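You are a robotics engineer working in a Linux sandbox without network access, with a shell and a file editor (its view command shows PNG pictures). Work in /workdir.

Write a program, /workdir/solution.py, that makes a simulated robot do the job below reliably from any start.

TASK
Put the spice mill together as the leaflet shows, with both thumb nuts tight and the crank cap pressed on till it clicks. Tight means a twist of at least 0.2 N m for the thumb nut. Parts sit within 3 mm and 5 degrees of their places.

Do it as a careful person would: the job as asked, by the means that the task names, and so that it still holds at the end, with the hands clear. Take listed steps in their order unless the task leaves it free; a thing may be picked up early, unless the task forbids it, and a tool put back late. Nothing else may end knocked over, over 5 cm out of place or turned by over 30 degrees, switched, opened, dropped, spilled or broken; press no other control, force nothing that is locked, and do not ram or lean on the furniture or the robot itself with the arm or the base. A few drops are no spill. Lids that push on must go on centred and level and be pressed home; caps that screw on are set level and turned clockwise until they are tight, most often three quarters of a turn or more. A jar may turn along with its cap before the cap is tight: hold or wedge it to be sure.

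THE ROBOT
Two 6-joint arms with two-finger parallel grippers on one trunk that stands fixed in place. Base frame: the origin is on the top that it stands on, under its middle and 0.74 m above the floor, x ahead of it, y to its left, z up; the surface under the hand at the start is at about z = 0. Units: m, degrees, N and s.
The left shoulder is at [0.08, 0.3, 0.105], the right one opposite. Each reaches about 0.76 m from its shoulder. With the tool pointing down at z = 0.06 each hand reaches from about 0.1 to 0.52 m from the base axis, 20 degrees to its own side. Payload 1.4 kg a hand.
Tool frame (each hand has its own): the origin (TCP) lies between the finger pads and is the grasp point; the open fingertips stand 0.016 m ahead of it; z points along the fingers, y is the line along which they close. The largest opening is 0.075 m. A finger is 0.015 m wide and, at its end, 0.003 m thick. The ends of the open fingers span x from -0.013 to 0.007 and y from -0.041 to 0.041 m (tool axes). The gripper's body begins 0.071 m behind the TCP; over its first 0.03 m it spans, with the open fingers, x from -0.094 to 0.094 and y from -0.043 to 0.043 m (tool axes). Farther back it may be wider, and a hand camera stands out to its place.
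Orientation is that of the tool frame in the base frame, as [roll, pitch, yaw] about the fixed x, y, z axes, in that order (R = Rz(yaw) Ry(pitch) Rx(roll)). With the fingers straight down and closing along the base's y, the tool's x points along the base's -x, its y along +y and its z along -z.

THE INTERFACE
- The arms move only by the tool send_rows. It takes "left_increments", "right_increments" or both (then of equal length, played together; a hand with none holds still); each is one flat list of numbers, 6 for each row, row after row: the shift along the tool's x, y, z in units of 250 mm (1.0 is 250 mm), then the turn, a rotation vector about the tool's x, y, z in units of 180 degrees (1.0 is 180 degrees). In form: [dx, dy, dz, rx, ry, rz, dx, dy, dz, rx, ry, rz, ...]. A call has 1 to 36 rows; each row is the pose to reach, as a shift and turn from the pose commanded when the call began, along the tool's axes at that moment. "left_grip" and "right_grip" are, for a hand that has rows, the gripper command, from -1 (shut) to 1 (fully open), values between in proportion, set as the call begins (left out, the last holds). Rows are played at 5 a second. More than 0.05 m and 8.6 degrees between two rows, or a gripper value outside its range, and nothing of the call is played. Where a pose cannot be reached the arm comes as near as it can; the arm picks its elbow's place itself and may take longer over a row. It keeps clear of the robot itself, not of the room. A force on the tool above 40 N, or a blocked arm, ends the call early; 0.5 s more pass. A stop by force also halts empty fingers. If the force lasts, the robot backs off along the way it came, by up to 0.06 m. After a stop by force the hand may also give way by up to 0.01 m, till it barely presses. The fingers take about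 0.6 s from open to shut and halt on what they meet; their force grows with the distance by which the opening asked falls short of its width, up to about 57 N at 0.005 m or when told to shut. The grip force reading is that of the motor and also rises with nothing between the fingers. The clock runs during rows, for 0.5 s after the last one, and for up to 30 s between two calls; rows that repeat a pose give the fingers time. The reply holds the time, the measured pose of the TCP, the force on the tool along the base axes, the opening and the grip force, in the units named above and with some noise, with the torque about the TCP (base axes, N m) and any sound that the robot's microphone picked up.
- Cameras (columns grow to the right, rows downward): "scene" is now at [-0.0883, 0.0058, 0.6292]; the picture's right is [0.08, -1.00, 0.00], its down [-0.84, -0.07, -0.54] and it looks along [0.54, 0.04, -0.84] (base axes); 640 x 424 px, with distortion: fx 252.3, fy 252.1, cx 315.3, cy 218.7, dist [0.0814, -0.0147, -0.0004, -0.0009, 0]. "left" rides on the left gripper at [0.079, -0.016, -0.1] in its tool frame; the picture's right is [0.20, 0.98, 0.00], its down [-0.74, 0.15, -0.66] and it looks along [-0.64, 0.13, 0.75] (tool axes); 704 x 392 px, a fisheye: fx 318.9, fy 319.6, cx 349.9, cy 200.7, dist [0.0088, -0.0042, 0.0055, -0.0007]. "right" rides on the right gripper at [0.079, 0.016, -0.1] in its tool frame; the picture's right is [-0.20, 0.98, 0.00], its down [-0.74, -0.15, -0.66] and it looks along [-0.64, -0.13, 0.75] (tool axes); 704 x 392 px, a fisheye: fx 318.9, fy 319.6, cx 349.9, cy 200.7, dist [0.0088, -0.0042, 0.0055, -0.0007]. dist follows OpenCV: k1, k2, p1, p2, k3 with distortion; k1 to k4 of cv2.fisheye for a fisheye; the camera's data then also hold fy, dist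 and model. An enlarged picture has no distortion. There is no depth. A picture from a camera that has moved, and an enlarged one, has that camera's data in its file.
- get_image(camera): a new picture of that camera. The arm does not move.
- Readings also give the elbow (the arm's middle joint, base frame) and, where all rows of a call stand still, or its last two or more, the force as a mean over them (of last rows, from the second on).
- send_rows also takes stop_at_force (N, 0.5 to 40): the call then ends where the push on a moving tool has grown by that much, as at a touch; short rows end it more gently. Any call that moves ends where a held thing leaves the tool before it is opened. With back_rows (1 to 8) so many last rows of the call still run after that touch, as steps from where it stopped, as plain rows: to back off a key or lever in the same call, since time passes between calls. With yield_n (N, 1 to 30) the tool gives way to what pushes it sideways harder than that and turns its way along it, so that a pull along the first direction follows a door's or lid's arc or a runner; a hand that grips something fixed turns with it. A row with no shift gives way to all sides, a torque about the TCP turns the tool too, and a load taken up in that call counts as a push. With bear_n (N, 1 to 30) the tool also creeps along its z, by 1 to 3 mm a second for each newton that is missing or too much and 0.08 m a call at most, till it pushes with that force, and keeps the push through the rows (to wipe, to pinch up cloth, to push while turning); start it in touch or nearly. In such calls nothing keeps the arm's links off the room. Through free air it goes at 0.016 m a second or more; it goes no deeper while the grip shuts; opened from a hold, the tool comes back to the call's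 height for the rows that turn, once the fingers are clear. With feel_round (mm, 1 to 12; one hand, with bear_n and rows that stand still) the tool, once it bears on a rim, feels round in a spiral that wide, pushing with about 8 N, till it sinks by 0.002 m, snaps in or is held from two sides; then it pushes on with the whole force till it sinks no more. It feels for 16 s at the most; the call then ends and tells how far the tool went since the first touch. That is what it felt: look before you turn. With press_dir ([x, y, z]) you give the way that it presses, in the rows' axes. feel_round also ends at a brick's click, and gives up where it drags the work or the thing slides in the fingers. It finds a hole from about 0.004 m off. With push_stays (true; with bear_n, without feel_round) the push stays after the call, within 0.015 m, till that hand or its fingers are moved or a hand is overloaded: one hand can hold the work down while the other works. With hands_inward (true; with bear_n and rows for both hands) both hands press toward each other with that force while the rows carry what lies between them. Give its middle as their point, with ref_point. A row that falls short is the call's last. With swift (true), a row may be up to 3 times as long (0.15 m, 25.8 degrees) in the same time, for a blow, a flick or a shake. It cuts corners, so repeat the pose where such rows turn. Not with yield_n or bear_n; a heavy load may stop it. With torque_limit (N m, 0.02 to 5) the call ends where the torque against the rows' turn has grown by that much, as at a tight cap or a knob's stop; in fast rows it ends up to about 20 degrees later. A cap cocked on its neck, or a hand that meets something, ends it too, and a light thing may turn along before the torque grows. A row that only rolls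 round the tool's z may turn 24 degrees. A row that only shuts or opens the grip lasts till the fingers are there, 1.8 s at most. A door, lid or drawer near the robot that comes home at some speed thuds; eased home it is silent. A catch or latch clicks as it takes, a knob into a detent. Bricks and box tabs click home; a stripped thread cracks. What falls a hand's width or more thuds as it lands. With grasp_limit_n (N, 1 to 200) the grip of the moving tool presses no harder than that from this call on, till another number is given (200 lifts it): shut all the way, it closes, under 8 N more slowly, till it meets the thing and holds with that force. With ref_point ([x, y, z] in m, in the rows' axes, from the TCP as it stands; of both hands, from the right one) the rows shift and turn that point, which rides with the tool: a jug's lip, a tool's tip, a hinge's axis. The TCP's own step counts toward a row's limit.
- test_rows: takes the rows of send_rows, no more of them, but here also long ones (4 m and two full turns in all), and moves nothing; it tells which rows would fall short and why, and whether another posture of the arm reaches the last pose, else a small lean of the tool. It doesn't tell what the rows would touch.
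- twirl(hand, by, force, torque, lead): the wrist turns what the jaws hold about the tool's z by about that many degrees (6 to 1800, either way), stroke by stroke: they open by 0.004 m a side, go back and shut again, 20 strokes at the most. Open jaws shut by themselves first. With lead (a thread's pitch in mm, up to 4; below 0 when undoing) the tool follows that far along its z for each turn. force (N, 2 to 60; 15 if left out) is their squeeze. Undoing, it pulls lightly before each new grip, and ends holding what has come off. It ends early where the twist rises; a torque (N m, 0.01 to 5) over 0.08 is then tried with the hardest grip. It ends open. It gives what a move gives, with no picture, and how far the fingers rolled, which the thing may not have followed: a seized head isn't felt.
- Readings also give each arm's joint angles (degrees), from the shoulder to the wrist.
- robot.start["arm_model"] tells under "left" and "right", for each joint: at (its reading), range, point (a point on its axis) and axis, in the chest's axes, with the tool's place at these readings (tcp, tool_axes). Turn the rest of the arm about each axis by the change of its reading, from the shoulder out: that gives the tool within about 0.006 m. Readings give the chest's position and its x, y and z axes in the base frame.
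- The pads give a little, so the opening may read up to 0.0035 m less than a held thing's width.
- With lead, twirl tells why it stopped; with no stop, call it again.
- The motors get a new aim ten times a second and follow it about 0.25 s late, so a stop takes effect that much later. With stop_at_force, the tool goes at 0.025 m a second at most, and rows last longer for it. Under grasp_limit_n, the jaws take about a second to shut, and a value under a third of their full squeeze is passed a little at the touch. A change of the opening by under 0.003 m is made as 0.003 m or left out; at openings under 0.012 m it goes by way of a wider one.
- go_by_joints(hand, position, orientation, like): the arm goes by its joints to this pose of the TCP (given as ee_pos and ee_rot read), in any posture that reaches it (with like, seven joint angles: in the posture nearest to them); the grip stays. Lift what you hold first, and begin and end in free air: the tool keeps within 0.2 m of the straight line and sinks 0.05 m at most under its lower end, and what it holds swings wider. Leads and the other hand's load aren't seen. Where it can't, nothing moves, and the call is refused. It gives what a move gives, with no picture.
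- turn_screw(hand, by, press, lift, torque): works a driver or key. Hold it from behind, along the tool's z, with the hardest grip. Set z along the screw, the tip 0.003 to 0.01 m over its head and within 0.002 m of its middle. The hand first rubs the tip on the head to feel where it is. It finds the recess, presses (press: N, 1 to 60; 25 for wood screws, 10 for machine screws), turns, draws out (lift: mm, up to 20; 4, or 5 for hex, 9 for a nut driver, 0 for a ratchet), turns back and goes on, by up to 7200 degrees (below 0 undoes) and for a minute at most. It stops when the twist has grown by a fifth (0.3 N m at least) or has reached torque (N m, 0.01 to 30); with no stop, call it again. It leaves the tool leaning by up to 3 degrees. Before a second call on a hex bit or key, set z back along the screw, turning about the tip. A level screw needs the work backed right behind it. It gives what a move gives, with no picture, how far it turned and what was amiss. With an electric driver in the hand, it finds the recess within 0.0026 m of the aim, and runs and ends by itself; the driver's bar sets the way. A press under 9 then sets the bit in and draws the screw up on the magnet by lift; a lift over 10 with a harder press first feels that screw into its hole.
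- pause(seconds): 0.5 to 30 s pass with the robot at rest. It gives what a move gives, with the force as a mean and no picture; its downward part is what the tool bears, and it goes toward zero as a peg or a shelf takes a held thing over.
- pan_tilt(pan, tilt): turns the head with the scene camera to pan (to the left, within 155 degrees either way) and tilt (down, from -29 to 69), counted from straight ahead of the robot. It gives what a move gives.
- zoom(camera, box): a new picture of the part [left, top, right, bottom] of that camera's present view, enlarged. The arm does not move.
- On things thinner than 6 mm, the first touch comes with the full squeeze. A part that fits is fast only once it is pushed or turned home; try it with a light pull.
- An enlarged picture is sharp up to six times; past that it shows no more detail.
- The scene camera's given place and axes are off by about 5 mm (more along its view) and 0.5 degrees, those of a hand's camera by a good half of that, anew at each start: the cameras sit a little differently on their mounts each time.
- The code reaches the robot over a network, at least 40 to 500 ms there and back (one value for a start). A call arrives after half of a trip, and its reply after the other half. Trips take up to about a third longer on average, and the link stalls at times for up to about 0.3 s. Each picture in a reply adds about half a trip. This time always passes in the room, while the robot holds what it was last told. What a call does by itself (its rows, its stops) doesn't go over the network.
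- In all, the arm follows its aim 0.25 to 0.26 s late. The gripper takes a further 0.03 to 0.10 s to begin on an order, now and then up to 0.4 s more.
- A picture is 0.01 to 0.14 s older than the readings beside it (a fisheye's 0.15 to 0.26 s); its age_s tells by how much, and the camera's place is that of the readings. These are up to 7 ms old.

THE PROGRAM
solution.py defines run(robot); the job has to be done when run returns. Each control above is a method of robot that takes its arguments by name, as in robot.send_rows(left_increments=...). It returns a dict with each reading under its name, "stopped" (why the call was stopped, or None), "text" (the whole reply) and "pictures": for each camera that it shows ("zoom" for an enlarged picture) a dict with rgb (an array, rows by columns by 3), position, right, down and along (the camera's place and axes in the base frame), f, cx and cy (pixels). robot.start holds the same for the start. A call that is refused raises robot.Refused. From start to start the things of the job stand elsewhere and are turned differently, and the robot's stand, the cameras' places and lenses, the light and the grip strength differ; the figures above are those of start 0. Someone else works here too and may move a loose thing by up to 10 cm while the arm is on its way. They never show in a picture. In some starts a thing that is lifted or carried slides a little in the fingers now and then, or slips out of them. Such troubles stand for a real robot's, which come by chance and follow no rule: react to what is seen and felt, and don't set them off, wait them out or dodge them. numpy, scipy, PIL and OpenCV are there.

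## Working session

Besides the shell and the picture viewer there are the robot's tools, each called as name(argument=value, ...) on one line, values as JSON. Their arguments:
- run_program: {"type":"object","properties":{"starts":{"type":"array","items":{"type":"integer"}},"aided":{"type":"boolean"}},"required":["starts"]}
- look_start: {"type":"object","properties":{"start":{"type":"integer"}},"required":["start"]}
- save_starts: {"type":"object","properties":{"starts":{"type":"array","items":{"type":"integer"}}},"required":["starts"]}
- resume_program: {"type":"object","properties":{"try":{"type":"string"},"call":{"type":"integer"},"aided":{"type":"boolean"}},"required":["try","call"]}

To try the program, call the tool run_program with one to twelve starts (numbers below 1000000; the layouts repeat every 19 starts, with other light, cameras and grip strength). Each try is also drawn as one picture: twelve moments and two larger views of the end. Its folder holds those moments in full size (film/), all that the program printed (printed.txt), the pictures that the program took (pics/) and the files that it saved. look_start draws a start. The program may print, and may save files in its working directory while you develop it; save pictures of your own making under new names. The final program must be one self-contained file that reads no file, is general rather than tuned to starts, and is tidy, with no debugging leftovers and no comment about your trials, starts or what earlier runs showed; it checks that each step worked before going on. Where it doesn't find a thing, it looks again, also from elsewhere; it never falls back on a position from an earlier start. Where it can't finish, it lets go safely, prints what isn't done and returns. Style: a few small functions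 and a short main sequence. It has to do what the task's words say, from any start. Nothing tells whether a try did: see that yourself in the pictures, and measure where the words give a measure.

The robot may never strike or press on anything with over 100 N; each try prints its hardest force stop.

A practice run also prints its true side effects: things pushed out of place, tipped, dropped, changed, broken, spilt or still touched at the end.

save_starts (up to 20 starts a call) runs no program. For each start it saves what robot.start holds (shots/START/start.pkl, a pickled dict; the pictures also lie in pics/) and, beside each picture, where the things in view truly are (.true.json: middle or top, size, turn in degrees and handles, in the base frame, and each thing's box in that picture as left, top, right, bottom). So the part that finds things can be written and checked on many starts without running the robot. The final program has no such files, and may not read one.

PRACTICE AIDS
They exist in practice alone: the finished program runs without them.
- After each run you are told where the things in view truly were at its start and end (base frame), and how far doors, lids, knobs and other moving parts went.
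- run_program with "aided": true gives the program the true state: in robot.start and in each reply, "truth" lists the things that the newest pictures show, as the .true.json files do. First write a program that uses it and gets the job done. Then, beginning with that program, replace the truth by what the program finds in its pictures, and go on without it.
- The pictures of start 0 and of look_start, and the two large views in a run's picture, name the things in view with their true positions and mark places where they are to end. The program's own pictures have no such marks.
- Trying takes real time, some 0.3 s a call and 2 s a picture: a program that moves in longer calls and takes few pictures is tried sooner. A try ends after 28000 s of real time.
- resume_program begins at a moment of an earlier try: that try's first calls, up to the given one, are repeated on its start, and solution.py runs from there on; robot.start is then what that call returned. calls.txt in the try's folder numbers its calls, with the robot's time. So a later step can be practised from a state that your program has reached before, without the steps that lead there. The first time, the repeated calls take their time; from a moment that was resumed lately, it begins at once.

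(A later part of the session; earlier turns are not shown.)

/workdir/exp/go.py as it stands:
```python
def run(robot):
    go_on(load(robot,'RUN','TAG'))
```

run_program(starts=[9,10,4,8,11,12,13,14,15,16,18], aided=true)

```text
start 9: the program ran to its end; ended at 1169 s after 594 calls; force stops 11, the hardest at 74 N; side effects: none; picture: runs/050_start9/film.png
truly, at the start (base frame, m): mill drawer middle [0.146, 0.148, 0.02], turned 152.0 degrees; ring burr middle [0.25, 0.506, 0.013], turned -67.0 degrees; burr spindle middle [0.354, 0.456, 0.063], turned -109.0 degrees; brass hopper middle [0.391, -0.121, 0.032], turned 126.0 degrees; mill crank middle [0.12, -0.155, 0.016], turned -70.0 degrees; thumb nut middle [0.269, 0.043, 0.009], turned 103.0 degrees; thumb nut middle [0.467, 0.076, 0.009], turned 146.0 degrees; crank cap middle [0.328, 0.364, 0.009], turned 15.0 degrees; leaflet middle [0.573, 0.367, 0.133], turned -94.0 degrees; spindle block middle [0.354, 0.456, 0.008], turned -109.0 degrees
truly, at the end (base frame, m): mill drawer middle [0.288, 0.18, 0.029], turned -89.0 degrees; ring burr middle [0.325, 0.18, 0.073], turned -89.0 degrees; burr spindle middle [0.324, 0.18, 0.107], turned -167.0 degrees; brass hopper middle [0.324, 0.18, 0.106], turned 135.0 degrees; mill crank middle [0.12, -0.155, 0.016], turned -70.0 degrees; thumb nut middle [0.408, 0.774, 0.013], turned 109.0 degrees; thumb nut middle [0.376, 0.129, 0.086], turned 69.0 degrees; crank cap middle [0.328, 0.364, 0.009], turned 15.0 degrees; spindle block middle [0.354, 0.455, 0.008], turned -109.0 degrees; leaflet middle [0.573, 0.367, 0.133], turned -94.0 degrees
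485 the left arm was stopped (stopped in row 5 (left hand): the held thing left the tool; the commanded pose is now the measured one)
567 the thumb nut is not in the fingers
582 the thumb nut is not in the fingers
583 the left arm was stopped (stopped in row 4 (left hand): the force on the tool passed its limit at 44 N (the readings are from after the stop); the com
584 the left arm was stopped (stopped in row 6 (left hand): the force on the tool passed its limit at 62 N (the readings are from after the stop); the com
585 the left arm was stopped (stopped in row 4 (left hand): the force on the tool passed its limit at 45 N (the readings are from after the stop); the com
586 the left arm was stopped (stopped in row 6 (left hand): the force on the tool passed its limit at 67 N (the readings are from after the stop); the com
587 the left arm was stopped (stopped in row 4 (left hand): the force on the tool passed its limit at 44 N (the readings are from after the stop); the com
588 the left arm was stopped (stopped in row 6 (left hand): the force on the tool passed its limit at 74 N (the readings are from after the stop); the com
589 the left arm was stopped (stopped in row 6 (left hand): the force on the tool passed its limit at 56 N (the readings are from after the stop); the com
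590 the left arm was stopped (stopped in row 4 (left hand): the force on the tool passed its limit at 46 N (the readings are from after the stop); the com
591 the left arm was stopped (stopped in row 6 (left hand): the force on the tool passed its limit at 61 N (the readings are from after the stop); the com
592 the left arm was stopped (stopped in row 4 (left hand): the force on the tool passed its limit at 44 N (the readings are from after the stop); the com
593 the left arm was stopped (stopped in row 6 (left hand): the force on the tool passed its limit at 50 N (the readings are from after the stop); the com
['thumb nut', 'crank', 'crank cap']

start 10: the program ran to its end; ended at 1488 s after 747 calls; force stops 0; side effects: none; picture: runs/050_start10/film.png
truly, at the start (base frame, m): mill drawer middle [0.199, 0.334, 0.02], turned 164.0 degrees; ring burr middle [0.392, 0.195, 0.013], turned 88.0 degrees; burr spindle middle [0.222, 0.183, 0.063], turned -101.0 degrees; brass hopper middle [0.325, -0.164, 0.032], turned 97.0 degrees; mill crank middle [0.421, -0.029, 0.016], turned 20.0 degrees; thumb nut middle [0.04, -0.129, 0.009], turned 129.0 degrees; thumb nut middle [0.317, 0.153, 0.009], turned 171.0 degrees; crank cap middle [0.161, -0.024, 0.009], turned -63.0 degrees; leaflet middle [0.549, 0.296, 0.133], turned -86.0 degrees; spindle block middle [0.222, 0.183, 0.008], turned -101.0 degrees
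truly, at the end (base frame, m): mill drawer middle [0.24, 0.029, 0.029], turned -90.0 degrees; ring burr middle [0.275, 0.031, 0.073], turned 150.0 degrees; burr spindle middle [0.274, 0.03, 0.107], turned -148.0 degrees; brass hopper middle [0.274, 0.029, 0.106], turned 135.0 degrees; mill crank middle [0.275, -0.007, 0.157], turned -88.0 degrees; thumb nut middle [0.224, 0.081, 0.086], turned -31.0 degrees; thumb nut middle [0.326, -0.021, 0.086], turned 114.0 degrees; crank cap middle [0.274, 0.029, 0.163], turned 45.0 degrees; leaflet middle [0.549, 0.296, 0.133], turned -86.0 degrees; spindle block middle [0.222, 0.184, 0.008], turned -101.0 degrees
66 the drawer is not where it was
[]

start 4: the program ran to its end; ended at 1263 s after 788 calls; force stops 0; side effects: none; picture: runs/050_start4/film.png
truly, at the start (base frame, m): mill drawer middle [0.196, 0.217, 0.02], turned -65.0 degrees; ring burr middle [0.447, 0.143, 0.013], turned 158.0 degrees; burr spindle middle [0.33, 0.256, 0.063], turned -126.0 degrees; brass hopper middle [0.431, -0.231, 0.032], turned -36.0 degrees; mill crank middle [0.103, -0.04, 0.016], turned -81.0 degrees; thumb nut middle [0.461, 0.038, 0.009], turned 178.0 degrees; thumb nut middle [0.229, -0.282, 0.009], turned -41.0 degrees; crank cap middle [0.471, 0.28, 0.009], turned 76.0 degrees; spindle block middle [0.33, 0.256, 0.008], turned -126.0 degrees; leaflet middle [0.629, 0.18, 0.133], turned -90.0 degrees
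truly, at the end (base frame, m): mill drawer middle [0.29, -0.019, 0.029], turned -90.0 degrees; ring burr middle [0.325, -0.021, 0.073], turned -30.0 degrees; burr spindle middle [0.324, -0.02, 0.107], turned -150.0 degrees; brass hopper middle [0.324, -0.02, 0.106], turned -45.0 degrees; mill crank middle [0.325, -0.057, 0.157], turned -90.0 degrees; thumb nut middle [0.274, 0.031, 0.086], turned 106.0 degrees; thumb nut middle [0.376, -0.071, 0.086], turned -131.0 degrees; crank cap middle [0.324, -0.021, 0.163], turned 13.0 degrees; spindle block middle [0.329, 0.259, 0.008], turned -126.0 degrees
53 the crank is not where it was
[]

start 8: the program ran to its end; ended at 1630 s after 1021 calls; force stops 0; side effects: none; picture: runs/050_start8/film.png
truly, at the start (base frame, m): mill drawer middle [0.184, 0.11, 0.02], turned -54.0 degrees; ring burr middle [0.431, 0.322, 0.013], turned 168.0 degrees; burr spindle middle [0.298, 0.265, 0.063], turned -101.0 degrees; brass hopper middle [0.428, -0.26, 0.032], turned -120.0 degrees; mill crank middle [0.171, -0.165, 0.016], turned 54.0 degrees; thumb nut middle [0.314, -0.523, 0.009], turned 171.0 degrees; thumb nut middle [0.291, -0.266, 0.009], turned -116.0 degrees; crank cap middle [0.443, -0.088, 0.009], turned -58.0 degrees; spindle block middle [0.298, 0.265, 0.008], turned -101.0 degrees; leaflet middle [0.611, 0.21, 0.133], turned -88.0 degrees; wooden key middle [0.315, 0.711, 0.006], turned -87.0 degrees
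truly, at the end (base frame, m): mill drawer middle [0.29, -0.071, 0.029], turned -90.0 degrees; ring burr middle [0.325, -0.069, 0.073], turned 150.0 degrees; burr spindle middle [0.324, -0.07, 0.107], turned -151.0 degrees; brass hopper middle [0.324, -0.07, 0.106], turned -45.0 degrees; mill crank middle [0.323, -0.107, 0.157], turned -91.0 degrees; thumb nut middle [0.376, -0.121, 0.086], turned -134.0 degrees; thumb nut middle [0.274, -0.019, 0.086], turned -132.0 degrees; crank cap middle [0.324, -0.071, 0.163], turned -115.0 degrees; spindle block middle [0.297, 0.265, 0.008], turned -100.0 degrees
951 the cap does not click
[]

start 11: the program ran to its end; ended at 1498 s after 898 calls; force stops 0; side effects: none; picture: runs/050_start11/film.png
truly, at the start (base frame, m): mill drawer middle [0.288, 0.325, 0.02], turned -160.0 degrees; ring burr middle [0.386, 0.376, 0.013], turned -60.0 degrees; burr spindle middle [0.323, 0.166, 0.063], turned -74.0 degrees; brass hopper middle [0.34, -0.263, 0.032], turned -87.0 degrees; mill crank middle [0.453, -0.108, 0.016], turned 116.0 degrees; thumb nut middle [0.145, -0.227, 0.009], turned -128.0 degrees; thumb nut middle [0.172, 0.004, 0.009], turned -141.0 degrees; crank cap middle [0.272, -0.162, 0.009], turned 39.0 degrees; leaflet middle [0.548, 0.289, 0.133], turned -94.0 degrees; spindle block middle [0.323, 0.166, 0.008], turned -74.0 degrees
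truly, at the end (base frame, m): mill drawer middle [0.29, -0.02, 0.029], turned -90.0 degrees; ring burr middle [0.325, -0.019, 0.073], turned -90.0 degrees; burr spindle middle [0.324, -0.02, 0.107], turned -90.0 degrees; brass hopper middle [0.324, -0.02, 0.106], turned -45.0 degrees; mill crank middle [0.324, -0.057, 0.157], turned -89.0 degrees; thumb nut middle [0.376, -0.071, 0.086], turned 86.0 degrees; thumb nut middle [0.274, 0.031, 0.086], turned -139.0 degrees; crank cap middle [0.324, -0.021, 0.162], turned -173.0 degrees; leaflet middle [0.548, 0.289, 0.133], turned -94.0 degrees; spindle block middle [0.323, 0.166, 0.008], turned -74.0 degrees
261 the left arm was stopped (left hand out of reach, approached as far as the arm can)
825 the cap does not click
840 the crank cap is not where it was
[]

start 12: the program ran to its end; ended at 1704 s after 1133 calls; force stops 0; side effects: none; picture: runs/050_start12/film.png
truly, at the start (base frame, m): mill drawer middle [0.2, 0.208, 0.02], turned -77.0 degrees; ring burr middle [0.391, 0.167, 0.013], turned 148.0 degrees; burr spindle middle [0.416, 0.271, 0.063], turned -96.0 degrees; brass hopper middle [0.562, -0.129, 0.032], turned -56.0 degrees; mill crank middle [0.272, -0.254, 0.016], turned 52.0 degrees; thumb nut middle [0.183, -0.07, 0.009], turned -55.0 degrees; thumb nut middle [0.451, -0.155, 0.009], turned -180.0 degrees; crank cap middle [0.341, -0.152, 0.009], turned 99.0 degrees; spindle block middle [0.416, 0.271, 0.008], turned -96.0 degrees; leaflet middle [0.586, 0.295, 0.133], turned -93.0 degrees
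truly, at the end (base frame, m): mill drawer middle [0.29, -0.02, 0.029], turned -90.0 degrees; ring burr middle [0.325, -0.019, 0.073], turned 90.0 degrees; burr spindle middle [0.324, -0.02, 0.107], turned -149.0 degrees; brass hopper middle [0.324, -0.02, 0.106], turned -45.0 degrees; mill crank middle [0.325, -0.057, 0.157], turned -88.0 degrees; thumb nut middle [0.274, 0.031, 0.086], turned -60.0 degrees; thumb nut middle [0.376, -0.071, 0.086], turned 67.0 degrees; crank cap middle [0.324, -0.021, 0.162], turned 137.0 degrees; spindle block middle [0.415, 0.271, 0.008], turned -96.0 degrees; leaflet middle [0.586, 0.295, 0.133], turned -93.0 degrees
914 the cap does not click
[]

start 13: the program ran to its end; ended at 1689 s after 944 calls; force stops 0; side effects: none; picture: runs/050_start13/film.png
truly, at the start (base frame, m): mill drawer middle [0.21, 0.156, 0.02], turned 157.0 degrees; ring burr middle [0.314, 0.148, 0.013], turned -114.0 degrees; burr spindle middle [0.426, 0.208, 0.063], turned -59.0 degrees; brass hopper middle [0.516, -0.315, 0.032], turned -117.0 degrees; mill crank middle [0.338, -0.304, 0.016], turned 160.0 degrees; thumb nut middle [0.129, -0.044, 0.009], turned 159.0 degrees; thumb nut middle [0.389, -0.232, 0.009], turned 159.0 degrees; crank cap middle [0.354, 0.222, 0.009], turned 44.0 degrees; spindle block middle [0.426, 0.208, 0.008], turned -59.0 degrees; leaflet middle [0.617, 0.177, 0.133], turned -92.0 degrees
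truly, at the end (base frame, m): mill drawer middle [0.29, -0.02, 0.029], turned -90.0 degrees; ring burr middle [0.325, -0.019, 0.073], turned -150.0 degrees; burr spindle middle [0.324, -0.02, 0.107], turned -89.0 degrees; brass hopper middle [0.324, -0.02, 0.106], turned -45.0 degrees; mill crank middle [0.324, -0.057, 0.157], turned -90.0 degrees; thumb nut middle [0.274, 0.031, 0.086], turned -171.0 degrees; thumb nut middle [0.376, -0.071, 0.086], turned 52.0 degrees; crank cap middle [0.324, -0.021, 0.163], turned 12.0 degrees
[]

start 14: the program ran to its end; ended at 1491 s after 909 calls; force stops 0; side effects: none; picture: runs/050_start14/film.png
truly, at the start (base frame, m): mill drawer middle [0.126, -0.058, 0.02], turned -30.0 degrees; ring burr middle [0.24, 0.163, 0.013], turned 7.0 degrees; burr spindle middle [0.38, 0.096, 0.063], turned -124.0 degrees; brass hopper middle [0.495, -0.263, 0.032], turned -109.0 degrees; mill crank middle [0.26, -0.382, 0.016], turned 83.0 degrees; thumb nut middle [0.464, -0.113, 0.009], turned 151.0 degrees; thumb nut middle [0.314, -0.471, 0.009], turned 89.0 degrees; crank cap middle [0.291, 0.179, 0.009], turned -86.0 degrees; spindle block middle [0.38, 0.096, 0.008], turned -124.0 degrees; leaflet middle [0.605, 0.186, 0.133], turned -91.0 degrees; wooden key middle [0.315, 0.711, 0.006], turned -87.0 degrees
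truly, at the end (base frame, m): mill drawer middle [0.29, -0.069, 0.029], turned -90.0 degrees; ring burr middle [0.325, -0.069, 0.073], turned -30.0 degrees; burr spindle middle [0.324, -0.07, 0.107], turned -152.0 degrees; brass hopper middle [0.324, -0.07, 0.106], turned -45.0 degrees; mill crank middle [0.323, -0.106, 0.157], turned -92.0 degrees; thumb nut middle [0.274, -0.019, 0.086], turned 6.0 degrees; thumb nut middle [0.376, -0.121, 0.086], turned 135.0 degrees; crank cap middle [0.324, -0.07, 0.162], turned -76.0 degrees
564 the right arm was stopped (stopped in row 5 (right hand): the held thing left the tool; the commanded pose is now the measured one)
[]

start 15: the program ran to its end; ended at 1180 s after 771 calls; force stops 0; side effects: none; picture: runs/050_start15/film.png
truly, at the start (base frame, m): mill drawer middle [0.173, 0.141, 0.02], turned 9.0 degrees; ring burr middle [0.173, -0.045, 0.013], turned 109.0 degrees; burr spindle middle [0.304, 0.264, 0.063], turned -118.0 degrees; brass hopper middle [0.504, -0.332, 0.032], turned -55.0 degrees; mill crank middle [0.288, -0.394, 0.016], turned -95.0 degrees; thumb nut middle [0.441, -0.153, 0.009], turned 111.0 degrees; thumb nut middle [0.322, 0.083, 0.009], turned 169.0 degrees; crank cap middle [0.227, 0.04, 0.009], turned 77.0 degrees; spindle block middle [0.304, 0.264, 0.008], turned -118.0 degrees; leaflet middle [0.602, 0.211, 0.133], turned -94.0 degrees; wooden key middle [0.315, 0.711, 0.006], turned -87.0 degrees
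truly, at the end (base frame, m): mill drawer middle [0.29, -0.071, 0.029], turned -90.0 degrees; ring burr middle [0.325, -0.07, 0.073], turned 150.0 degrees; burr spindle middle [0.325, -0.07, 0.107], turned -151.0 degrees; brass hopper middle [0.324, -0.07, 0.106], turned -45.0 degrees; mill crank middle [0.324, -0.106, 0.158], turned -90.0 degrees; thumb nut middle [0.274, -0.019, 0.086], turned -104.0 degrees; thumb nut middle [0.376, -0.121, 0.086], turned -51.0 degrees; crank cap middle [0.324, -0.07, 0.162], turned 77.0 degrees; spindle block middle [0.303, 0.263, 0.008], turned -118.0 degrees; leaflet middle [0.602, 0.211, 0.133], turned -94.0 degrees
65 the ring burr is not where it was
[]

start 16: the program ran to its end; ended at 1098 s after 644 calls; force stops 0; side effects: none; picture: runs/050_start16/film.png
truly, at the start (base frame, m): mill drawer middle [0.256, 0.276, 0.02], turned 70.0 degrees; ring burr middle [0.171, -0.093, 0.013], turned 98.0 degrees; burr spindle middle [0.408, 0.189, 0.063], turned -101.0 degrees; brass hopper middle [0.434, -0.046, 0.032], turned -94.0 degrees; mill crank middle [0.261, -0.184, 0.016], turned 168.0 degrees; thumb nut middle [0.181, -0.399, 0.009], turned 149.0 degrees; thumb nut middle [0.266, -0.365, 0.009], turned -100.0 degrees; crank cap middle [0.415, -0.266, 0.009], turned -17.0 degrees; spindle block middle [0.408, 0.189, 0.008], turned -101.0 degrees; leaflet middle [0.607, 0.207, 0.133], turned -96.0 degrees; wooden key middle [0.315, 0.711, 0.006], turned -87.0 degrees
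truly, at the end (base frame, m): mill drawer middle [0.29, -0.069, 0.029], turned -90.0 degrees; ring burr middle [0.325, -0.069, 0.073], turned 90.0 degrees; burr spindle middle [0.324, -0.07, 0.107], turned -149.0 degrees; brass hopper middle [0.324, -0.07, 0.106], turned -45.0 degrees; mill crank middle [0.261, -0.184, 0.016], turned 168.0 degrees; thumb nut middle [0.134, -0.001, 0.013], turned -43.0 degrees; thumb nut middle [0.376, -0.121, 0.086], turned -177.0 degrees; crank cap middle [0.415, -0.266, 0.009], turned -17.0 degrees; spindle block middle [0.408, 0.189, 0.008], turned -101.0 degrees; leaflet middle [0.607, 0.207, 0.133], turned -96.0 degrees
453 the right arm was stopped (stopped in row 9 (right hand): the held thing left the tool; the commanded pose is now the measured one)
469 the thumb nut is not where it was
512 the thumb nut is not to be found
526 the thumb nut is not where it was
571 the thumb nut is not to be found
614 the thumb nut is not to be found
632 the thumb nut sits askew in the fingers
['thumb nut', 'crank', 'crank cap']

start 18: the program ran to its end; ended at 1504 s after 1027 calls; force stops 0; side effects: none; picture: runs/050_start18/film.png
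truly, at the start (base frame, m): mill drawer middle [0.26, 0.234, 0.02], turned -92.0 degrees; ring burr middle [0.471, 0.164, 0.013], turned -175.0 degrees; burr spindle middle [0.472, 0.269, 0.063], turned -123.0 degrees; brass hopper middle [0.436, -0.17, 0.032], turned -156.0 degrees; mill crank middle [0.224, -0.214, 0.016], turned -151.0 degrees; thumb nut middle [0.188, -0.103, 0.009], turned 175.0 degrees; thumb nut middle [0.334, -0.296, 0.009], turned -64.0 degrees; crank cap middle [0.292, 0.116, 0.009], turned -115.0 degrees; spindle block middle [0.472, 0.269, 0.008], turned -123.0 degrees; leaflet middle [0.629, 0.18, 0.133], turned -90.0 degrees
truly, at the end (base frame, m): mill drawer middle [0.29, -0.021, 0.029], turned -90.0 degrees; ring burr middle [0.325, -0.02, 0.073], turned 150.0 degrees; burr spindle middle [0.324, -0.02, 0.107], turned -151.0 degrees; brass hopper middle [0.324, -0.02, 0.106], turned -45.0 degrees; mill crank middle [0.323, -0.057, 0.157], turned -91.0 degrees; thumb nut middle [0.274, 0.031, 0.086], turned 167.0 degrees; thumb nut middle [0.376, -0.071, 0.086], turned -44.0 degrees; crank cap middle [0.324, -0.021, 0.162], turned -81.0 degrees
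632 the left arm was stopped (stopped in row 13 (left hand): the held thing left the tool; the commanded pose is now the measured one)
955 the cap does not click
1018 the crank is not to be seen
[]
```

```bash
cd /workdir && wc -l src/* && ls runs | tail -15 && cat mk.sh res.sh && cat exp/common.py
```

```text
   21 src/a_head.py
   37 src/b_geo.py
   51 src/c_kin.py
  103 src/d_shape.py
  127 src/e_parts.py
  133 src/f_view.py
   63 src/fa_survey.py
  193 src/g_arm.py
  129 src/h_plan.py
  190 src/i_bench.py
  254 src/j_handle.py
  296 src/k_steps.py
 1597 total
049_start3
049_start4
049_start8
049_start9
050_start10
050_start11
050_start12
050_start13
050_start14
050_start15
050_start16
050_start18
050_start4
050_start8
050_start9
#!/bin/bash
cd /workdir
export LC_ALL=C
cat src/[a-z]*_*.py exp/common.py "$@" > /workdir/solution.py
#!/bin/bash
cd /workdir; sed "s/RUN/$1/; s/TAG/$2/" exp/go.py > tmp/go.py; ./mk.sh tmp/go.py; grep "CHECKPOINT $2 " runs/$1*/log.txt


import pickle,time
DEBUG=1
TRIES=7
np.set_printoptions(precision=2,suppress=True,linewidth=200)
SN=[0]
say=print
LOG=open('log.txt','w')
def print(*a,**k): say(*a,**k,file=LOG,flush=True)
def snap(v,items,tag):
    im=v.rgb[...,::-1].copy()
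    for shape,T,others in items:
        p,uv,n=v.edges(shape,T,others,most=1500)
        if len(uv):
            o,t=v.match(uv,n,1.5)
            for u,tt in zip(uv,t): cv2.circle(im,tuple(int(x) for x in u*16),14,(0,255,0) if tt>.3 else (0,0,255),-1,cv2.LINE_AA,4)
    SN[0]+=1; cv2.imwrite(f'd{SN[0]:03d}_{tag}.jpg',im); return f'#{SN[0]}'
NAME={'mill drawer':0,'ring burr':1,'burr spindle':2,'brass hopper':3,'thumb nut':4,'mill crank':6,'crank cap':7}
def tpose(t):
    n=t['name']; c=t['centre']; T=pose((c[0],c[1],max(t['foot_top_z'][0],0)),z=t['yaw'])
    if n=='mill drawer': return T@pose(z=90)@pose((-0.034,0,0))
    if n in('ring burr',): return T@pose(z=90)
    if n=='burr spindle': return T@pose(z=90)
    if n=='mill crank': return T@pose((-0.0355,0,0))
    if n=='leaflet': return T@pose(z=90)@pose((-0.096,0,0))
    return T
def show_truth(b,*names):
    r=b.robot.get_image(camera='scene')
    for t in r.get('truth',[]):
        if t['name'] in names: print('TRUTH',t['name'],apply(inv(b.mill.T),t['centre'])*1000,t['yaw'],t.get('tilt'),t['foot_top_z'])
def report(b):
    for t in (b.mill,b.block,b.leaflet,*b.parts):
        if t.T is None: print('  ',t.name,'MISSING'); continue
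        near=[x for x in b.robot.truth.values() if t.name.split()[-1] in x['name'] and t.name!='mill' and (t.name!='crank' or 'cap' not in x['name'])]
        x=min(near,key=lambda x:norm(tpose(x)[:2,3]-t.T[:2,3])) if near else None
        print('  ',t.name,t.T[:3,3]*1000,round(heading(t.T)),apart(tpose(x),t.T,(0,0,0)) if x else '')
class Tap:
    def __init__(s,robot,n=0): s.r=robot; s.n=n; s.start=robot.start; s.Refused=robot.Refused; s.truth={}; s.t=0
    def __getattr__(s,k):
        f=getattr(s.r,k)
        def g(**kw):
            s.n+=1; r=f(**kw); s.last=r; s.t=r.get('time',s.t)
            for x in r.get('truth',[]): s.truth[x['name']+(str(np.round(x['centre'],2)) if x['name']=='thumb nut' else '')]=x
            t=r['text']
            if r.get('stopped'): print('   STOP',s.n,r['stopped'])
            for l in t.split('\n'):
                if not l.startswith(('time','left_','right_','chest','head pan','taken','stops so far','left joints allow','right joints allow')) and l!=r.get('stopped') and 'f, cx and cy' not in l: print('   NOTE',s.n,k,l[:300],{x:r[x] for x in r if not x.startswith(('time','left_','right_','chest','head','text','stopped','pictures','truth','left joints','right joints'))})
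            return r
        return g
def save(b,tag):
    st=dict(n=b.robot.n,things=[{k:v for k,v in vars(t).items() if k in('T','fitted')} for t in (b.mill,b.block,b.leaflet,*b.parts)],
      arms=[{k:(b.parts.index(v) if k=='part' and v else v.data if k=='lens' else {} if k=='reply' else v) for k,v in vars(a).items() if k!='robot'} for a in b.arms],
      rest={k:v for k,v in vars(b).items() if isinstance(v,(np.ndarray,int,float,bool))})
    pickle.dump(st,open(f'ck_{tag}.pkl','wb')); print('CHECKPOINT',tag,b.robot.n,'t',b.robot.t)
def load(robot,run,tag):
    import glob
    st=pickle.load(open(glob.glob(f'/workdir/runs/{run}*/ck_{tag}.pkl')[0],'rb'))
    global Arm
    keep=Arm; Arm=lambda *a:None
    b=Bench(Tap(robot,st['n'])); Arm=keep; vars(b).update(st['rest'])
    for t,d in zip((b.mill,b.block,b.leaflet,*b.parts),st['things']): vars(t).update(d)
    b.arms=[]
    for d in st['arms']:
        a=Arm.__new__(Arm); a.sounds=''; a.width=0; a.mishaps=[]; vars(a).update(d); a.robot=b.robot; a.lens=View(d['lens'],a.mount); a.part=None if d['part'] is None else b.parts[d['part']]; b.arms.append(a)
    return b

LAG=open('lag.txt','w')
def laglog(a,before,aims):
    import sys
    say(sys._getframe(2).f_code.co_name,a.side,a.part.name.replace(' ','_') if a.part else '-',*np.r_[before,a.motors,a.aim-a.offset,a.force].round(2),file=LAG,flush=True)

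def bias(b,arm,part,tag,T0=None):
    T0=part.T if T0 is None else T0
    v=arm.look(apply(part.T,part.shape.middle),part.shape.radius+4*MM)
    T,s=v.locate(part.shape,part.T,(6,6,6,1,1,1),others=b.blinds(part,v))
    m0,m=apply(T0,part.shape.middle),apply(T,part.shape.middle); ray=unit(m0-v.eye)
    print(f'  BIAS {tag} {part.name} {s:.2f} along {(m-m0)@ray/MM:.2f} of {norm(m0-v.eye)/MM:.0f}',(m-m0)/MM,'in tool',apply(inv(arm.T),m)/MM)

def nut_truth(b,arm,nut):
    arm.look(apply(nut.T,nut.shape.middle),0.03)
    ts=[t for t in b.robot.last.get('truth',[]) if t['name']=='thumb nut' and norm(np.array(t['centre'])-nut.T[:3,3])<0.04]
    return ts and (ts[0]['centre'][2],ts[0]['yaw'],ts[0].get('tilt'))
```

```bash
cd /workdir && cat src/a_head.py src/b_geo.py src/c_kin.py src/d_shape.py
```

```text
import dataclasses
import functools
import itertools
import math

import cv2
import numpy as np
from scipy.ndimage import grey_erosion, grey_opening
from scipy.optimize import least_squares
from scipy.spatial import ConvexHull
from scipy.spatial.transform import Rotation

MM = 0.001
ALL_ROUND = tuple(range(0, 360, 15))
inv, norm = np.linalg.inv, np.linalg.norm


class Trouble(Exception):
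    """A step that did not work out."""


# ---------------------------------------------------------------- poses

def pose(p=(0, 0, 0), x=0.0, y=0.0, z=0.0):
    """A 4x4 pose from a position (m) and turns about the fixed x, y, z axes (degrees)."""
    (cx, cy, cz), (sx, sy, sz) = np.cos(np.radians([x, y, z])), np.sin(np.radians([x, y, z]))
    return np.array([[cz * cy, cz * sy * sx - sz * cx, cz * sy * cx + sz * sx, p[0]],
                     [sz * cy, sz * sy * sx + cz * cx, sz * sy * cx - cz * sx, p[1]],
                     [-sy, cy * sx, cy * cx, p[2]], [0, 0, 0, 1]])


def twist(v):
    """A pose from a shift and a rotation vector."""
    T = pose(v[:3])
    T[:3, :3] = cv2.Rodrigues(np.array(v[3:], float))[0]
    return T


def untwist(T):
    return np.r_[T[:3, 3], Rotation.from_matrix(T[:3, :3]).as_rotvec()]


def apply(T, points):
    return np.asarray(points) @ T[:3, :3].T + T[:3, 3]


def heading(T):
    return np.degrees(np.arctan2(T[1, 0], T[0, 0]))


def lean(T):
    return np.degrees(np.arccos(np.clip(T[2, 2], -1, 1)))


def unit(v):
    return v / np.maximum(norm(v, axis=-1, keepdims=True), 1e-12)


# ---------------------------------------------------------------- arm kinematics (side: 1 left, -1 right)

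WRIST_TO_TOOL = pose((-0.044, 0, -0.1663), y=180)
LOW, HIGH = np.array([-148, -88, 22, -88, 2, -118]), np.array([173, 118, 175, 88, 178, 118])


def arm_frames(side, q):
    """The frames of the upper arm, the forearm and the wrist."""
    upper = pose((0.06, 0.3 * side, 0.105), z=-side * q[0]) @ pose((0.02, 0, 0), y=q[1])
    fore = upper @ pose((0, 0, 0.264), y=q[2] - 90)
    return upper, fore, fore @ pose((0.245, 0, 0.06), y=q[3] - 90)


def forward(side, q):
    return arm_frames(side, q)[2] @ pose((0, 0, -0.074), x=side * (q[4] - 90)) @ pose(z=side * q[5]) @ WRIST_TO_TOOL


def limbs(side, q):
    """Points inside the arm, which is about 45 mm thick round each of them."""
    upper, fore, wrist = arm_frames(side, q)
    return np.vstack([apply(upper, np.linspace((0, 0, 0.15), (0, 0, 0.264), 3)), apply(wrist, ((0, 0, -0.06), (0.05, 0, -0.06))),
                      apply(fore, np.linspace((0.03, 0, 0.05), (0.245, 0, 0.06), 6))])


def inverse(side, T):
    wrist = T @ inv(WRIST_TO_TOOL)
    x, y, z = wrist[:3, 3] - (0.06, 0.3 * side, 0.105)
    swing = np.arctan2(y, x)
    R = pose(z=-np.degrees(swing)) @ wrist
    pitch, tip, roll = np.arctan2(R[0, 2], R[2, 2]), np.arcsin(-R[1, 2]), np.arctan2(R[1, 0], R[1, 1])
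    r, z = np.hypot(x, y) - 0.02 + 0.074 * np.sin(pitch), z + 0.074 * np.cos(pitch)
    d, upper, fore = np.hypot(r, z), 0.264, np.hypot(0.245, 0.06)
    shoulder = np.arctan2(r, z) - np.arccos(np.clip((upper ** 2 + d ** 2 - fore ** 2) / (2 * upper * d), -1, 1))
    elbow = np.arccos(np.clip((d ** 2 - upper ** 2 - fore ** 2) / (2 * upper * fore), -1, 1)) + np.arctan2(0.06, 0.245)
    return np.degrees([-side * swing, shoulder, elbow, np.pi + pitch - shoulder - elbow, np.pi / 2 + side * tip, side * roll])


def apart(A, B, point):
    """From pose A to pose B: the shift of a point that rides on them (mm) and the turn (degrees), in base axes."""
    return np.r_[(apply(B, point) - apply(A, point)) / MM, np.degrees(untwist(B @ inv(A))[3:])]


def jacobian(side, q, point):
    return np.array([apart(forward(side, q), forward(side, q + 0.01 * d), point) for d in np.eye(6)]).T / 0.01


def hand_down(p, yaw=0.0, tilt=0.0):
    """A tool pose with the fingers pointing down, tilted towards the heading yaw."""
    return pose(p, z=yaw) @ pose(y=180 - tilt)


# ---------------------------------------------------------------- shapes (sizes in mm)

def box(xs, ys, zs):
    return np.array([(x, y, z) for x in xs for y in ys for z in zs]) * MM


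def bevelled(xs, ys, zs, bevel):
    return np.vstack([box(*(np.array([xs, ys, zs]) + np.outer(1 - axis, (bevel, -bevel)))) for axis in np.eye(3)])


def lathe(*profile, at=(0, 0), sides=36):
    """Corners of a body of revolution (or a prism with few sides) from (radius, height) pairs."""
    a = np.arange(sides) * 2 * np.pi / sides
    return np.vstack([np.c_[at[0] + r * np.cos(a), at[1] + r * np.sin(a), z + 0 * a] for r, z in profile]) * MM


def rod(radius, low, high, at=(0, 0)):
    return lathe((radius, low), (radius, high), at=at)


def hexagon(flats, low, high):
    return lathe((flats / 3 ** 0.5, low), (flats / 3 ** 0.5, high), sides=6)


def span(planes, points, rays, grow):
    """Where along the rays they enter and leave a convex body, grown by a margin."""
    slope = rays @ planes[:, :3].T
    t = (grow - planes[:, 3] - points @ planes[:, :3].T) / np.where(abs(slope) < 1e-12, 1e-12, slope)
    return np.where(slope < 0, t, -np.inf).max(1), np.where(slope < 0, np.inf, t).min(1)


def skin(corners, pitch):
    """Points all over a convex body, about a pitch (mm) apart."""
    points = []
    for a, b, c in corners[ConvexHull(corners).simplices]:
        n = int(max(norm(b - a), norm(c - a), norm(c - b)) / MM / pitch) + 1
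        points += [a + (b - a) * i / n + (c - a) * j / n for i in range(n + 1) for j in range(n + 1 - i)]
    points = np.array(points)[np.argsort(-norm(points - corners.mean(0), axis=1))]
    return points[np.unique((points / MM / pitch).round(), axis=0, return_index=True)[1]]


class Shape:
    """Convex bodies with convex holes, and sample points along all their edges."""

    def __init__(self, bodies, holes=(), pitch=1.5, creases=True, rough=0.0):
        self.pieces, self.corners, self.rough = bodies, np.vstack(bodies), rough
        self.middle, self.top = (self.corners.min(0) + self.corners.max(0)) / 2, self.corners[:, 2].max() / MM
        self.radius = norm(self.corners - self.middle, axis=1).max()
        self.bodies, self.holes, edges = [], [], []
        for k, corners in enumerate([*bodies, *holes]):
            hull, solid = ConvexHull(corners), k < len(bodies)
            (self.bodies if solid else self.holes).append(np.unique(hull.equations.round(7), axis=0))
            for face, slot in zip(*np.nonzero(hull.neighbors > np.arange(hull.nsimplex)[:, None])):
                n1, n2 = hull.equations[[face, hull.neighbors[face, slot]], :3]
                a, b = corners[np.delete(hull.simplices[face], slot)]
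                sharp, count = creases and n1 @ n2 < 0.6, max(1, round(norm(b - a) / MM / pitch))
                if sharp or (solid and n1 @ n2 < 0.99999):
                    edges += [np.r_[a + (b - a) * (i + 0.5) / count, unit(b - a), n1, n2, sharp] for i in range(count)]
        self.edges = np.array(edges)

    def cloud(self):
        return np.vstack([skin(corners, 9) for corners in self.pieces])

    def hides(self, points, eye, margin=-0.1):
        """Which of the points (in the shape's frame) the shape, grown by a margin (mm), hides from the eye."""
        rays, start, hidden = eye - points, np.zeros(len(points)), np.zeros(len(points), bool)
        for planes in self.holes:
            enter, leave = span(planes, points, rays, 0.2 * MM)
            start = np.where((enter < 0) & (leave > start), leave, start)
        for planes in self.bodies:
            enter, leave = span(planes, points, rays, margin * MM)
            hidden |= np.maximum(enter, start) < np.minimum(leave, 1)
        return hidden

    def outline(self, T, eye, others=()):
        """Points and directions (in the shape's frame) of the edges that the eye sees."""
        e, own_eye = self.edges, apply(inv(T), eye)
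        rays = own_eye - e[:, :3]
        e = e[(e[:, 12] > 0) | ((rays * e[:, 6:9]).sum(1) * (rays * e[:, 9:12]).sum(1) < 0)]
        e = e[~self.hides(e[:, :3], own_eye)]
        for shape, S in others:
            e = e[~shape.hides(apply(inv(S) @ T, e[:, :3]), apply(inv(S), eye), 0.5)]
        return e[:, :3], e[:, 3:6]


@functools.cache
def fingers(opening):
    """Both fingers in the tool frame, from cuts given as z, back, front, thickness and the pad's set-back."""
    cuts = [(15.5, -5.6, 6.5, 2.8, 0), (-11.1, -28.9, 6.7, 7.4, 0.7), (-30, -44.9, 7.6, 14.2, 2.5), (-58, -75, 12, 25, 2.5)]
    rings = [np.array([(back, set_back, z), (front, 0, z), (front, thick, z)]) + (0, opening / 2, 0)
             for z, back, front, thick, set_back in cuts]
    return Shape([np.vstack(pair) * (MM, side * MM, MM) for side in (1, -1) for pair in zip(rings, rings[1:])], creases=False)


@functools.cache
def palm(side, opening):
    """The gripper's body, the slider that one finger carries, and the roots of the fingers."""
    half = opening / 2
    return Shape([box((-95, 4), (-50, 50), (-100, -71)), box((0, 23), side * np.array([half - 40, half + 20]), (-90, -71)),
                  *[box((-75, 12), way * np.array([half + 2.5, half + 25]), (-78, -58)) for way in (1, -1)]], pitch=50)
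```

```bash
cd /workdir && cat src/e_parts.py
```

```text
# ---------------------------------------------------------------- the things on the table

STUDS = [(50.9, -50.9), (-50.9, 50.9)]
MILL = Shape([box((-67.7, 67.7), (-67.7, 67.7), (9.7, 73.2)), box((-75.6, 75.6), (-75.6, 75.6), (0, 9.7)),
              box((-12.2, 12.2), (-97.5, 97.5), (0, 2)),
              *[lathe((2.9, 73.2), (2.9, 91.4), (2.1, 93), at=at, sides=16) for at in STUDS]],
             [hexagon(45.1, 60.4, 73.2), rod(5.3, 60.39, 60.4), box((-67.7, 20), (-29.5, 29.5), (9.7, 46.3)),
              apply(pose((-67.7 * MM, 0, 67.6 * MM), y=2.5), box((0, 0.01), (-35.2, 35.2), (-13.5, 0)))], pitch=2.5)
DRAWER = Shape([bevelled((3, 93.3), (-28.6, 28.6), (0, 33.3), 1.4), bevelled((-3, 3), (-32.6, 32.6), (0, 39.3), 1.3),
                apply(pose((-3 * MM, 0, 20.3 * MM), y=-90), lathe((4.9, 0), (8.85, 8), (8.85, 16.1), (5.6, 18.1)))],
               [box((6.4, 89.9), (-25.2, 25.2), (2.8, 33.3))], pitch=2)
RING = Shape([hexagon(44.05, 0, 25.3)], [rod(17.7, 25.29, 25.3)])
SPINDLE = Shape([lathe((12.4, 8), (7.2, 31.8)), rod(6, 31.8, 90), hexagon(8, 90, 100.8),
                 lathe((3.3, 100.8), (3.3, 109), (2.3, 110))], pitch=1)
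HOPPER = Shape([np.vstack([box((-83, 83), (-11.9, 11.9), (0, 2.9)), box((-5, 5), (-35.4, 35.4), (0, 2.9))]),
                lathe((29.9, 2.9), (33.9, 48.1)), rod(10.55, 47.6, 63.1)],
               [rod(3.9, 0, 2.9, (72.1, 0)), rod(3.9, 0, 2.9, (-72.1, 0)), rod(6.2, 63.09, 63.1)], pitch=2)
NUT = Shape([lathe((12.75, 4.8), (12.75, 16.3), (12, 17.6)), rod(7, 0, 4.8)], [rod(3.25, 17.59, 17.6)], pitch=1, rough=0.25)
RIBS, RIB_RINGS = 24, [(12.75, 11), (12.75, 14), (12.6, 16.3), (12.3, 17), (11.5, 17.6), (10.5, 17.6)]
CRANK = Shape([rod(9.97, 0, 10.95), box((0, 78.5), (-5.9, 5.9), (0.6, 4.3)),
               lathe((5.8, 4.3), (10.4, 13.7), (10.4, 27.6), (6, 32.7), at=(70, 0))],
              [apply(pose(z=30), hexagon(8.6, 10.94, 10.95))], pitch=1)
CAP = Shape([lathe((8.9, 0), (8.9, 12.8), (7.3, 16), (4, 17.8), (0.5, 18.5))], pitch=1)
BLOCK = Shape([box((-30, 30), (-30, 30), (0, 16))], pitch=2)
PANELS = [((-200, 200), (14, 285)), ((-200, 0), (14, 106)), ((-100, 100), (106, 285)), ((0, 200), (106, 196)), ((-200, 0), (196, 285))]
LEAFLET = Shape([apply(pose(y=32), box((0, 0.5), (-210, 210), (0, 313)))],
                [apply(pose(y=32), box((-0.01, 0), *panel)) for panel in PANELS], pitch=5)
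ROBOT = Shape([box((-50, 50), (-50, 50), (0, 65)), box((-35, 35), (-35, 35), (65, 125)), box((-50, 18), (-20, 20), (125, 300)),
               *[box(xs, (y - half, y + half), (0, z)) for y in (300, -300) for xs, half, z in (((15, 92), 105, 8), ((10, 118), 48, 150))]],
              pitch=50)
TIP = Shape(SPINDLE.pieces[2:], pitch=0.5)
TOP, WALL = box((-900, 900), (-900, 900), (-99, 0)), box((395, 500), (-900, 900), (0, 900))
MAST = box((-110, -10), (-25, 25), (300, 600))
SHOULDER, UPPER_ARM, LIMB = box((5, 124), (-54, 54), (0, 150)), box((-32, 32), (-32, 32), (0, 264)), box(*[(-50, 50)] * 3)
HAND, DRAWER_LANE = box((-95, 96), (-50, 50), (-260, 16)), box((-222, -75), (-64, 64), (0, 50))


@dataclasses.dataclass(eq=False)
class Grip:
    """A way to hold a part (mm, degrees)."""
    width: float                  # between the fingers
    tips: float                   # how low on the part the fingertips reach
    shift: float = 0              # along the part's x
    headings: tuple = ALL_ROUND   # of the hand on the part
    fits: bool = True             # good for fitting the part, not just for moving it

    def tool(self, heading, tilt):
        """The tool's pose in the part's frame."""
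        height = self.tips + 5 * math.cos(math.radians(tilt)) + 7 * math.sin(math.radians(tilt))
        return hand_down((self.shift * MM, 0, height * MM), heading, tilt) @ pose((1.5 * MM, 0, -10.5 * MM))

    def standoff(self, part, tool, above):
        """The tool pose in the part's frame, drawn back till the fingertips are so many mm above the part."""
        return tool @ pose((0, 0, (part.shape.top - self.tips + above) * MM / tool[2, 2]))

    def opened(self, by):
        return min(75, self.width + by)


@dataclasses.dataclass(eq=False)
class Thing:
    """Something on the table, with its pose. The other fields tell how a part is handled (mm, degrees)."""
    name: str
    shape: Shape
    turns: int = 1                # in how many turned positions it is the same
    warm: bool = True             # of wood or brass
    seat: np.ndarray = None       # its place in the mill's frame
    entry: tuple = (0, 0, 0)      # from the seat to where it is clear of the mill
    grips: list = ()
    swing: int = 0                # how far the hand must be free to turn at the seat
    T: np.ndarray = None
    fitted: bool = False


def new_parts():
    def seat(x, y, z, turn=0):
        return pose(np.array([x, y, z]) * MM, z=turn)
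    drawer_grips = [Grip(65, 9, 0, (0, 180)), Grip(57, 9, 39, (0, 180)), Grip(27.5, 15, -7.3, (90, 270)),
                    Grip(57, 9, 80, (0, 180), False), Grip(3.4, 20, 91.6, (90, 270), False)]
    crank_grips = [Grip(18, 2, -3, (30, 150, 210, 330)), Grip(21, 13, 70, fits=False)]
    return [Thing("drawer", DRAWER, 1, True, seat(-119, 0, 9.7), (-52, 0, 0), drawer_grips),
            Thing("ring burr", RING, 6, False, seat(0, 0, 60.2), (0, 0, 13), [Grip(44, 15.5, 0, ALL_ROUND[::4])]),
            Thing("spindle", SPINDLE, 24, False, seat(0, 0, 52), (0, 0, 34), [Grip(12, 66)]),
            Thing("hopper", HOPPER, 2, True, seat(0, 0, 73.2, -45), (0, 0, 90), [Grip(21, 50)]),
            *[Thing("thumb nut", NUT, 24, True, seat(*at, 76.6), (0, 0, 18), [Grip(26, 4.5)]) for at in STUDS],
            Thing("crank", CRANK, 1, False, seat(0, 0, 142.3, -90), (0, 0, 20), crank_grips, 60),
            Thing("crank cap", CAP, 24, True, seat(0, 0, 153.4), (0, 0, 9), [Grip(18, 2)])]


class Room:
    """Boxes round convex pieces that are given with their poses."""

    def __init__(self, pieces):
        self.frames = np.array([inv(T @ pose((c.min(0) + c.max(0)) / 2))[:3] for T, c in pieces], np.float32)
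        self.halves = np.array([np.ptp(c, axis=0) / 2 for _, c in pieces], np.float32)

    def gaps(self, T, points):
        """The least distance (mm) from each box to points given in the frame T; below 0 for points inside."""
        frames = self.frames @ T.astype(np.float32)
        beyond = abs(frames[..., :3] @ points.T.astype(np.float32) + frames[..., 3:]) - self.halves[..., None]
        outside = np.sqrt((np.maximum(beyond, 0) ** 2).sum(1).min(1))
        return (outside if outside.all() else np.where(outside > 0, outside, beyond.max(1).min(1))) / MM

    def gap(self, T, points):
        return float(self.gaps(T, points).min())

    def arm_gaps(self, side, q, cloud):
        """The least distance (mm) from each box to an arm and to the points that ride on its tool."""
        return np.minimum(self.gaps(forward(side, q), cloud), self.gaps(np.eye(4), limbs(side, q)) - 45)


def solid(thing):
    """The pieces of a thing for a Room; the leaning leaflet as steps."""
    steps = [box((z * 0.62 - 8, 200), (-215, 215), (0, z + 22)) for z in range(0, 265, 22)]
    return [(thing.T, corners) for corners in (steps if thing.shape is LEAFLET else thing.shape.pieces)]


@functools.cache
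def hand_cloud(side, opening):
    """Points on the fingers (but for their very tips), the gripper and the camera, in the tool frame."""
    reach, camera = max(opening / 2 + 25, 50), -16 * side
    blocks = [box((-95, 15), (-reach, reach), (-100, -58)), box((-85, 0), (-40, 40), (-200, -100)),
              box((15, 96), (camera - 20, camera + 20), (-130, -82))]
    tips = fingers(opening).cloud
    return np.vstack([tips[tips[:, 2] < 12 * MM] - (0, 0, 4 * MM), *[skin(corners, 15) for corners in blocks]])
```

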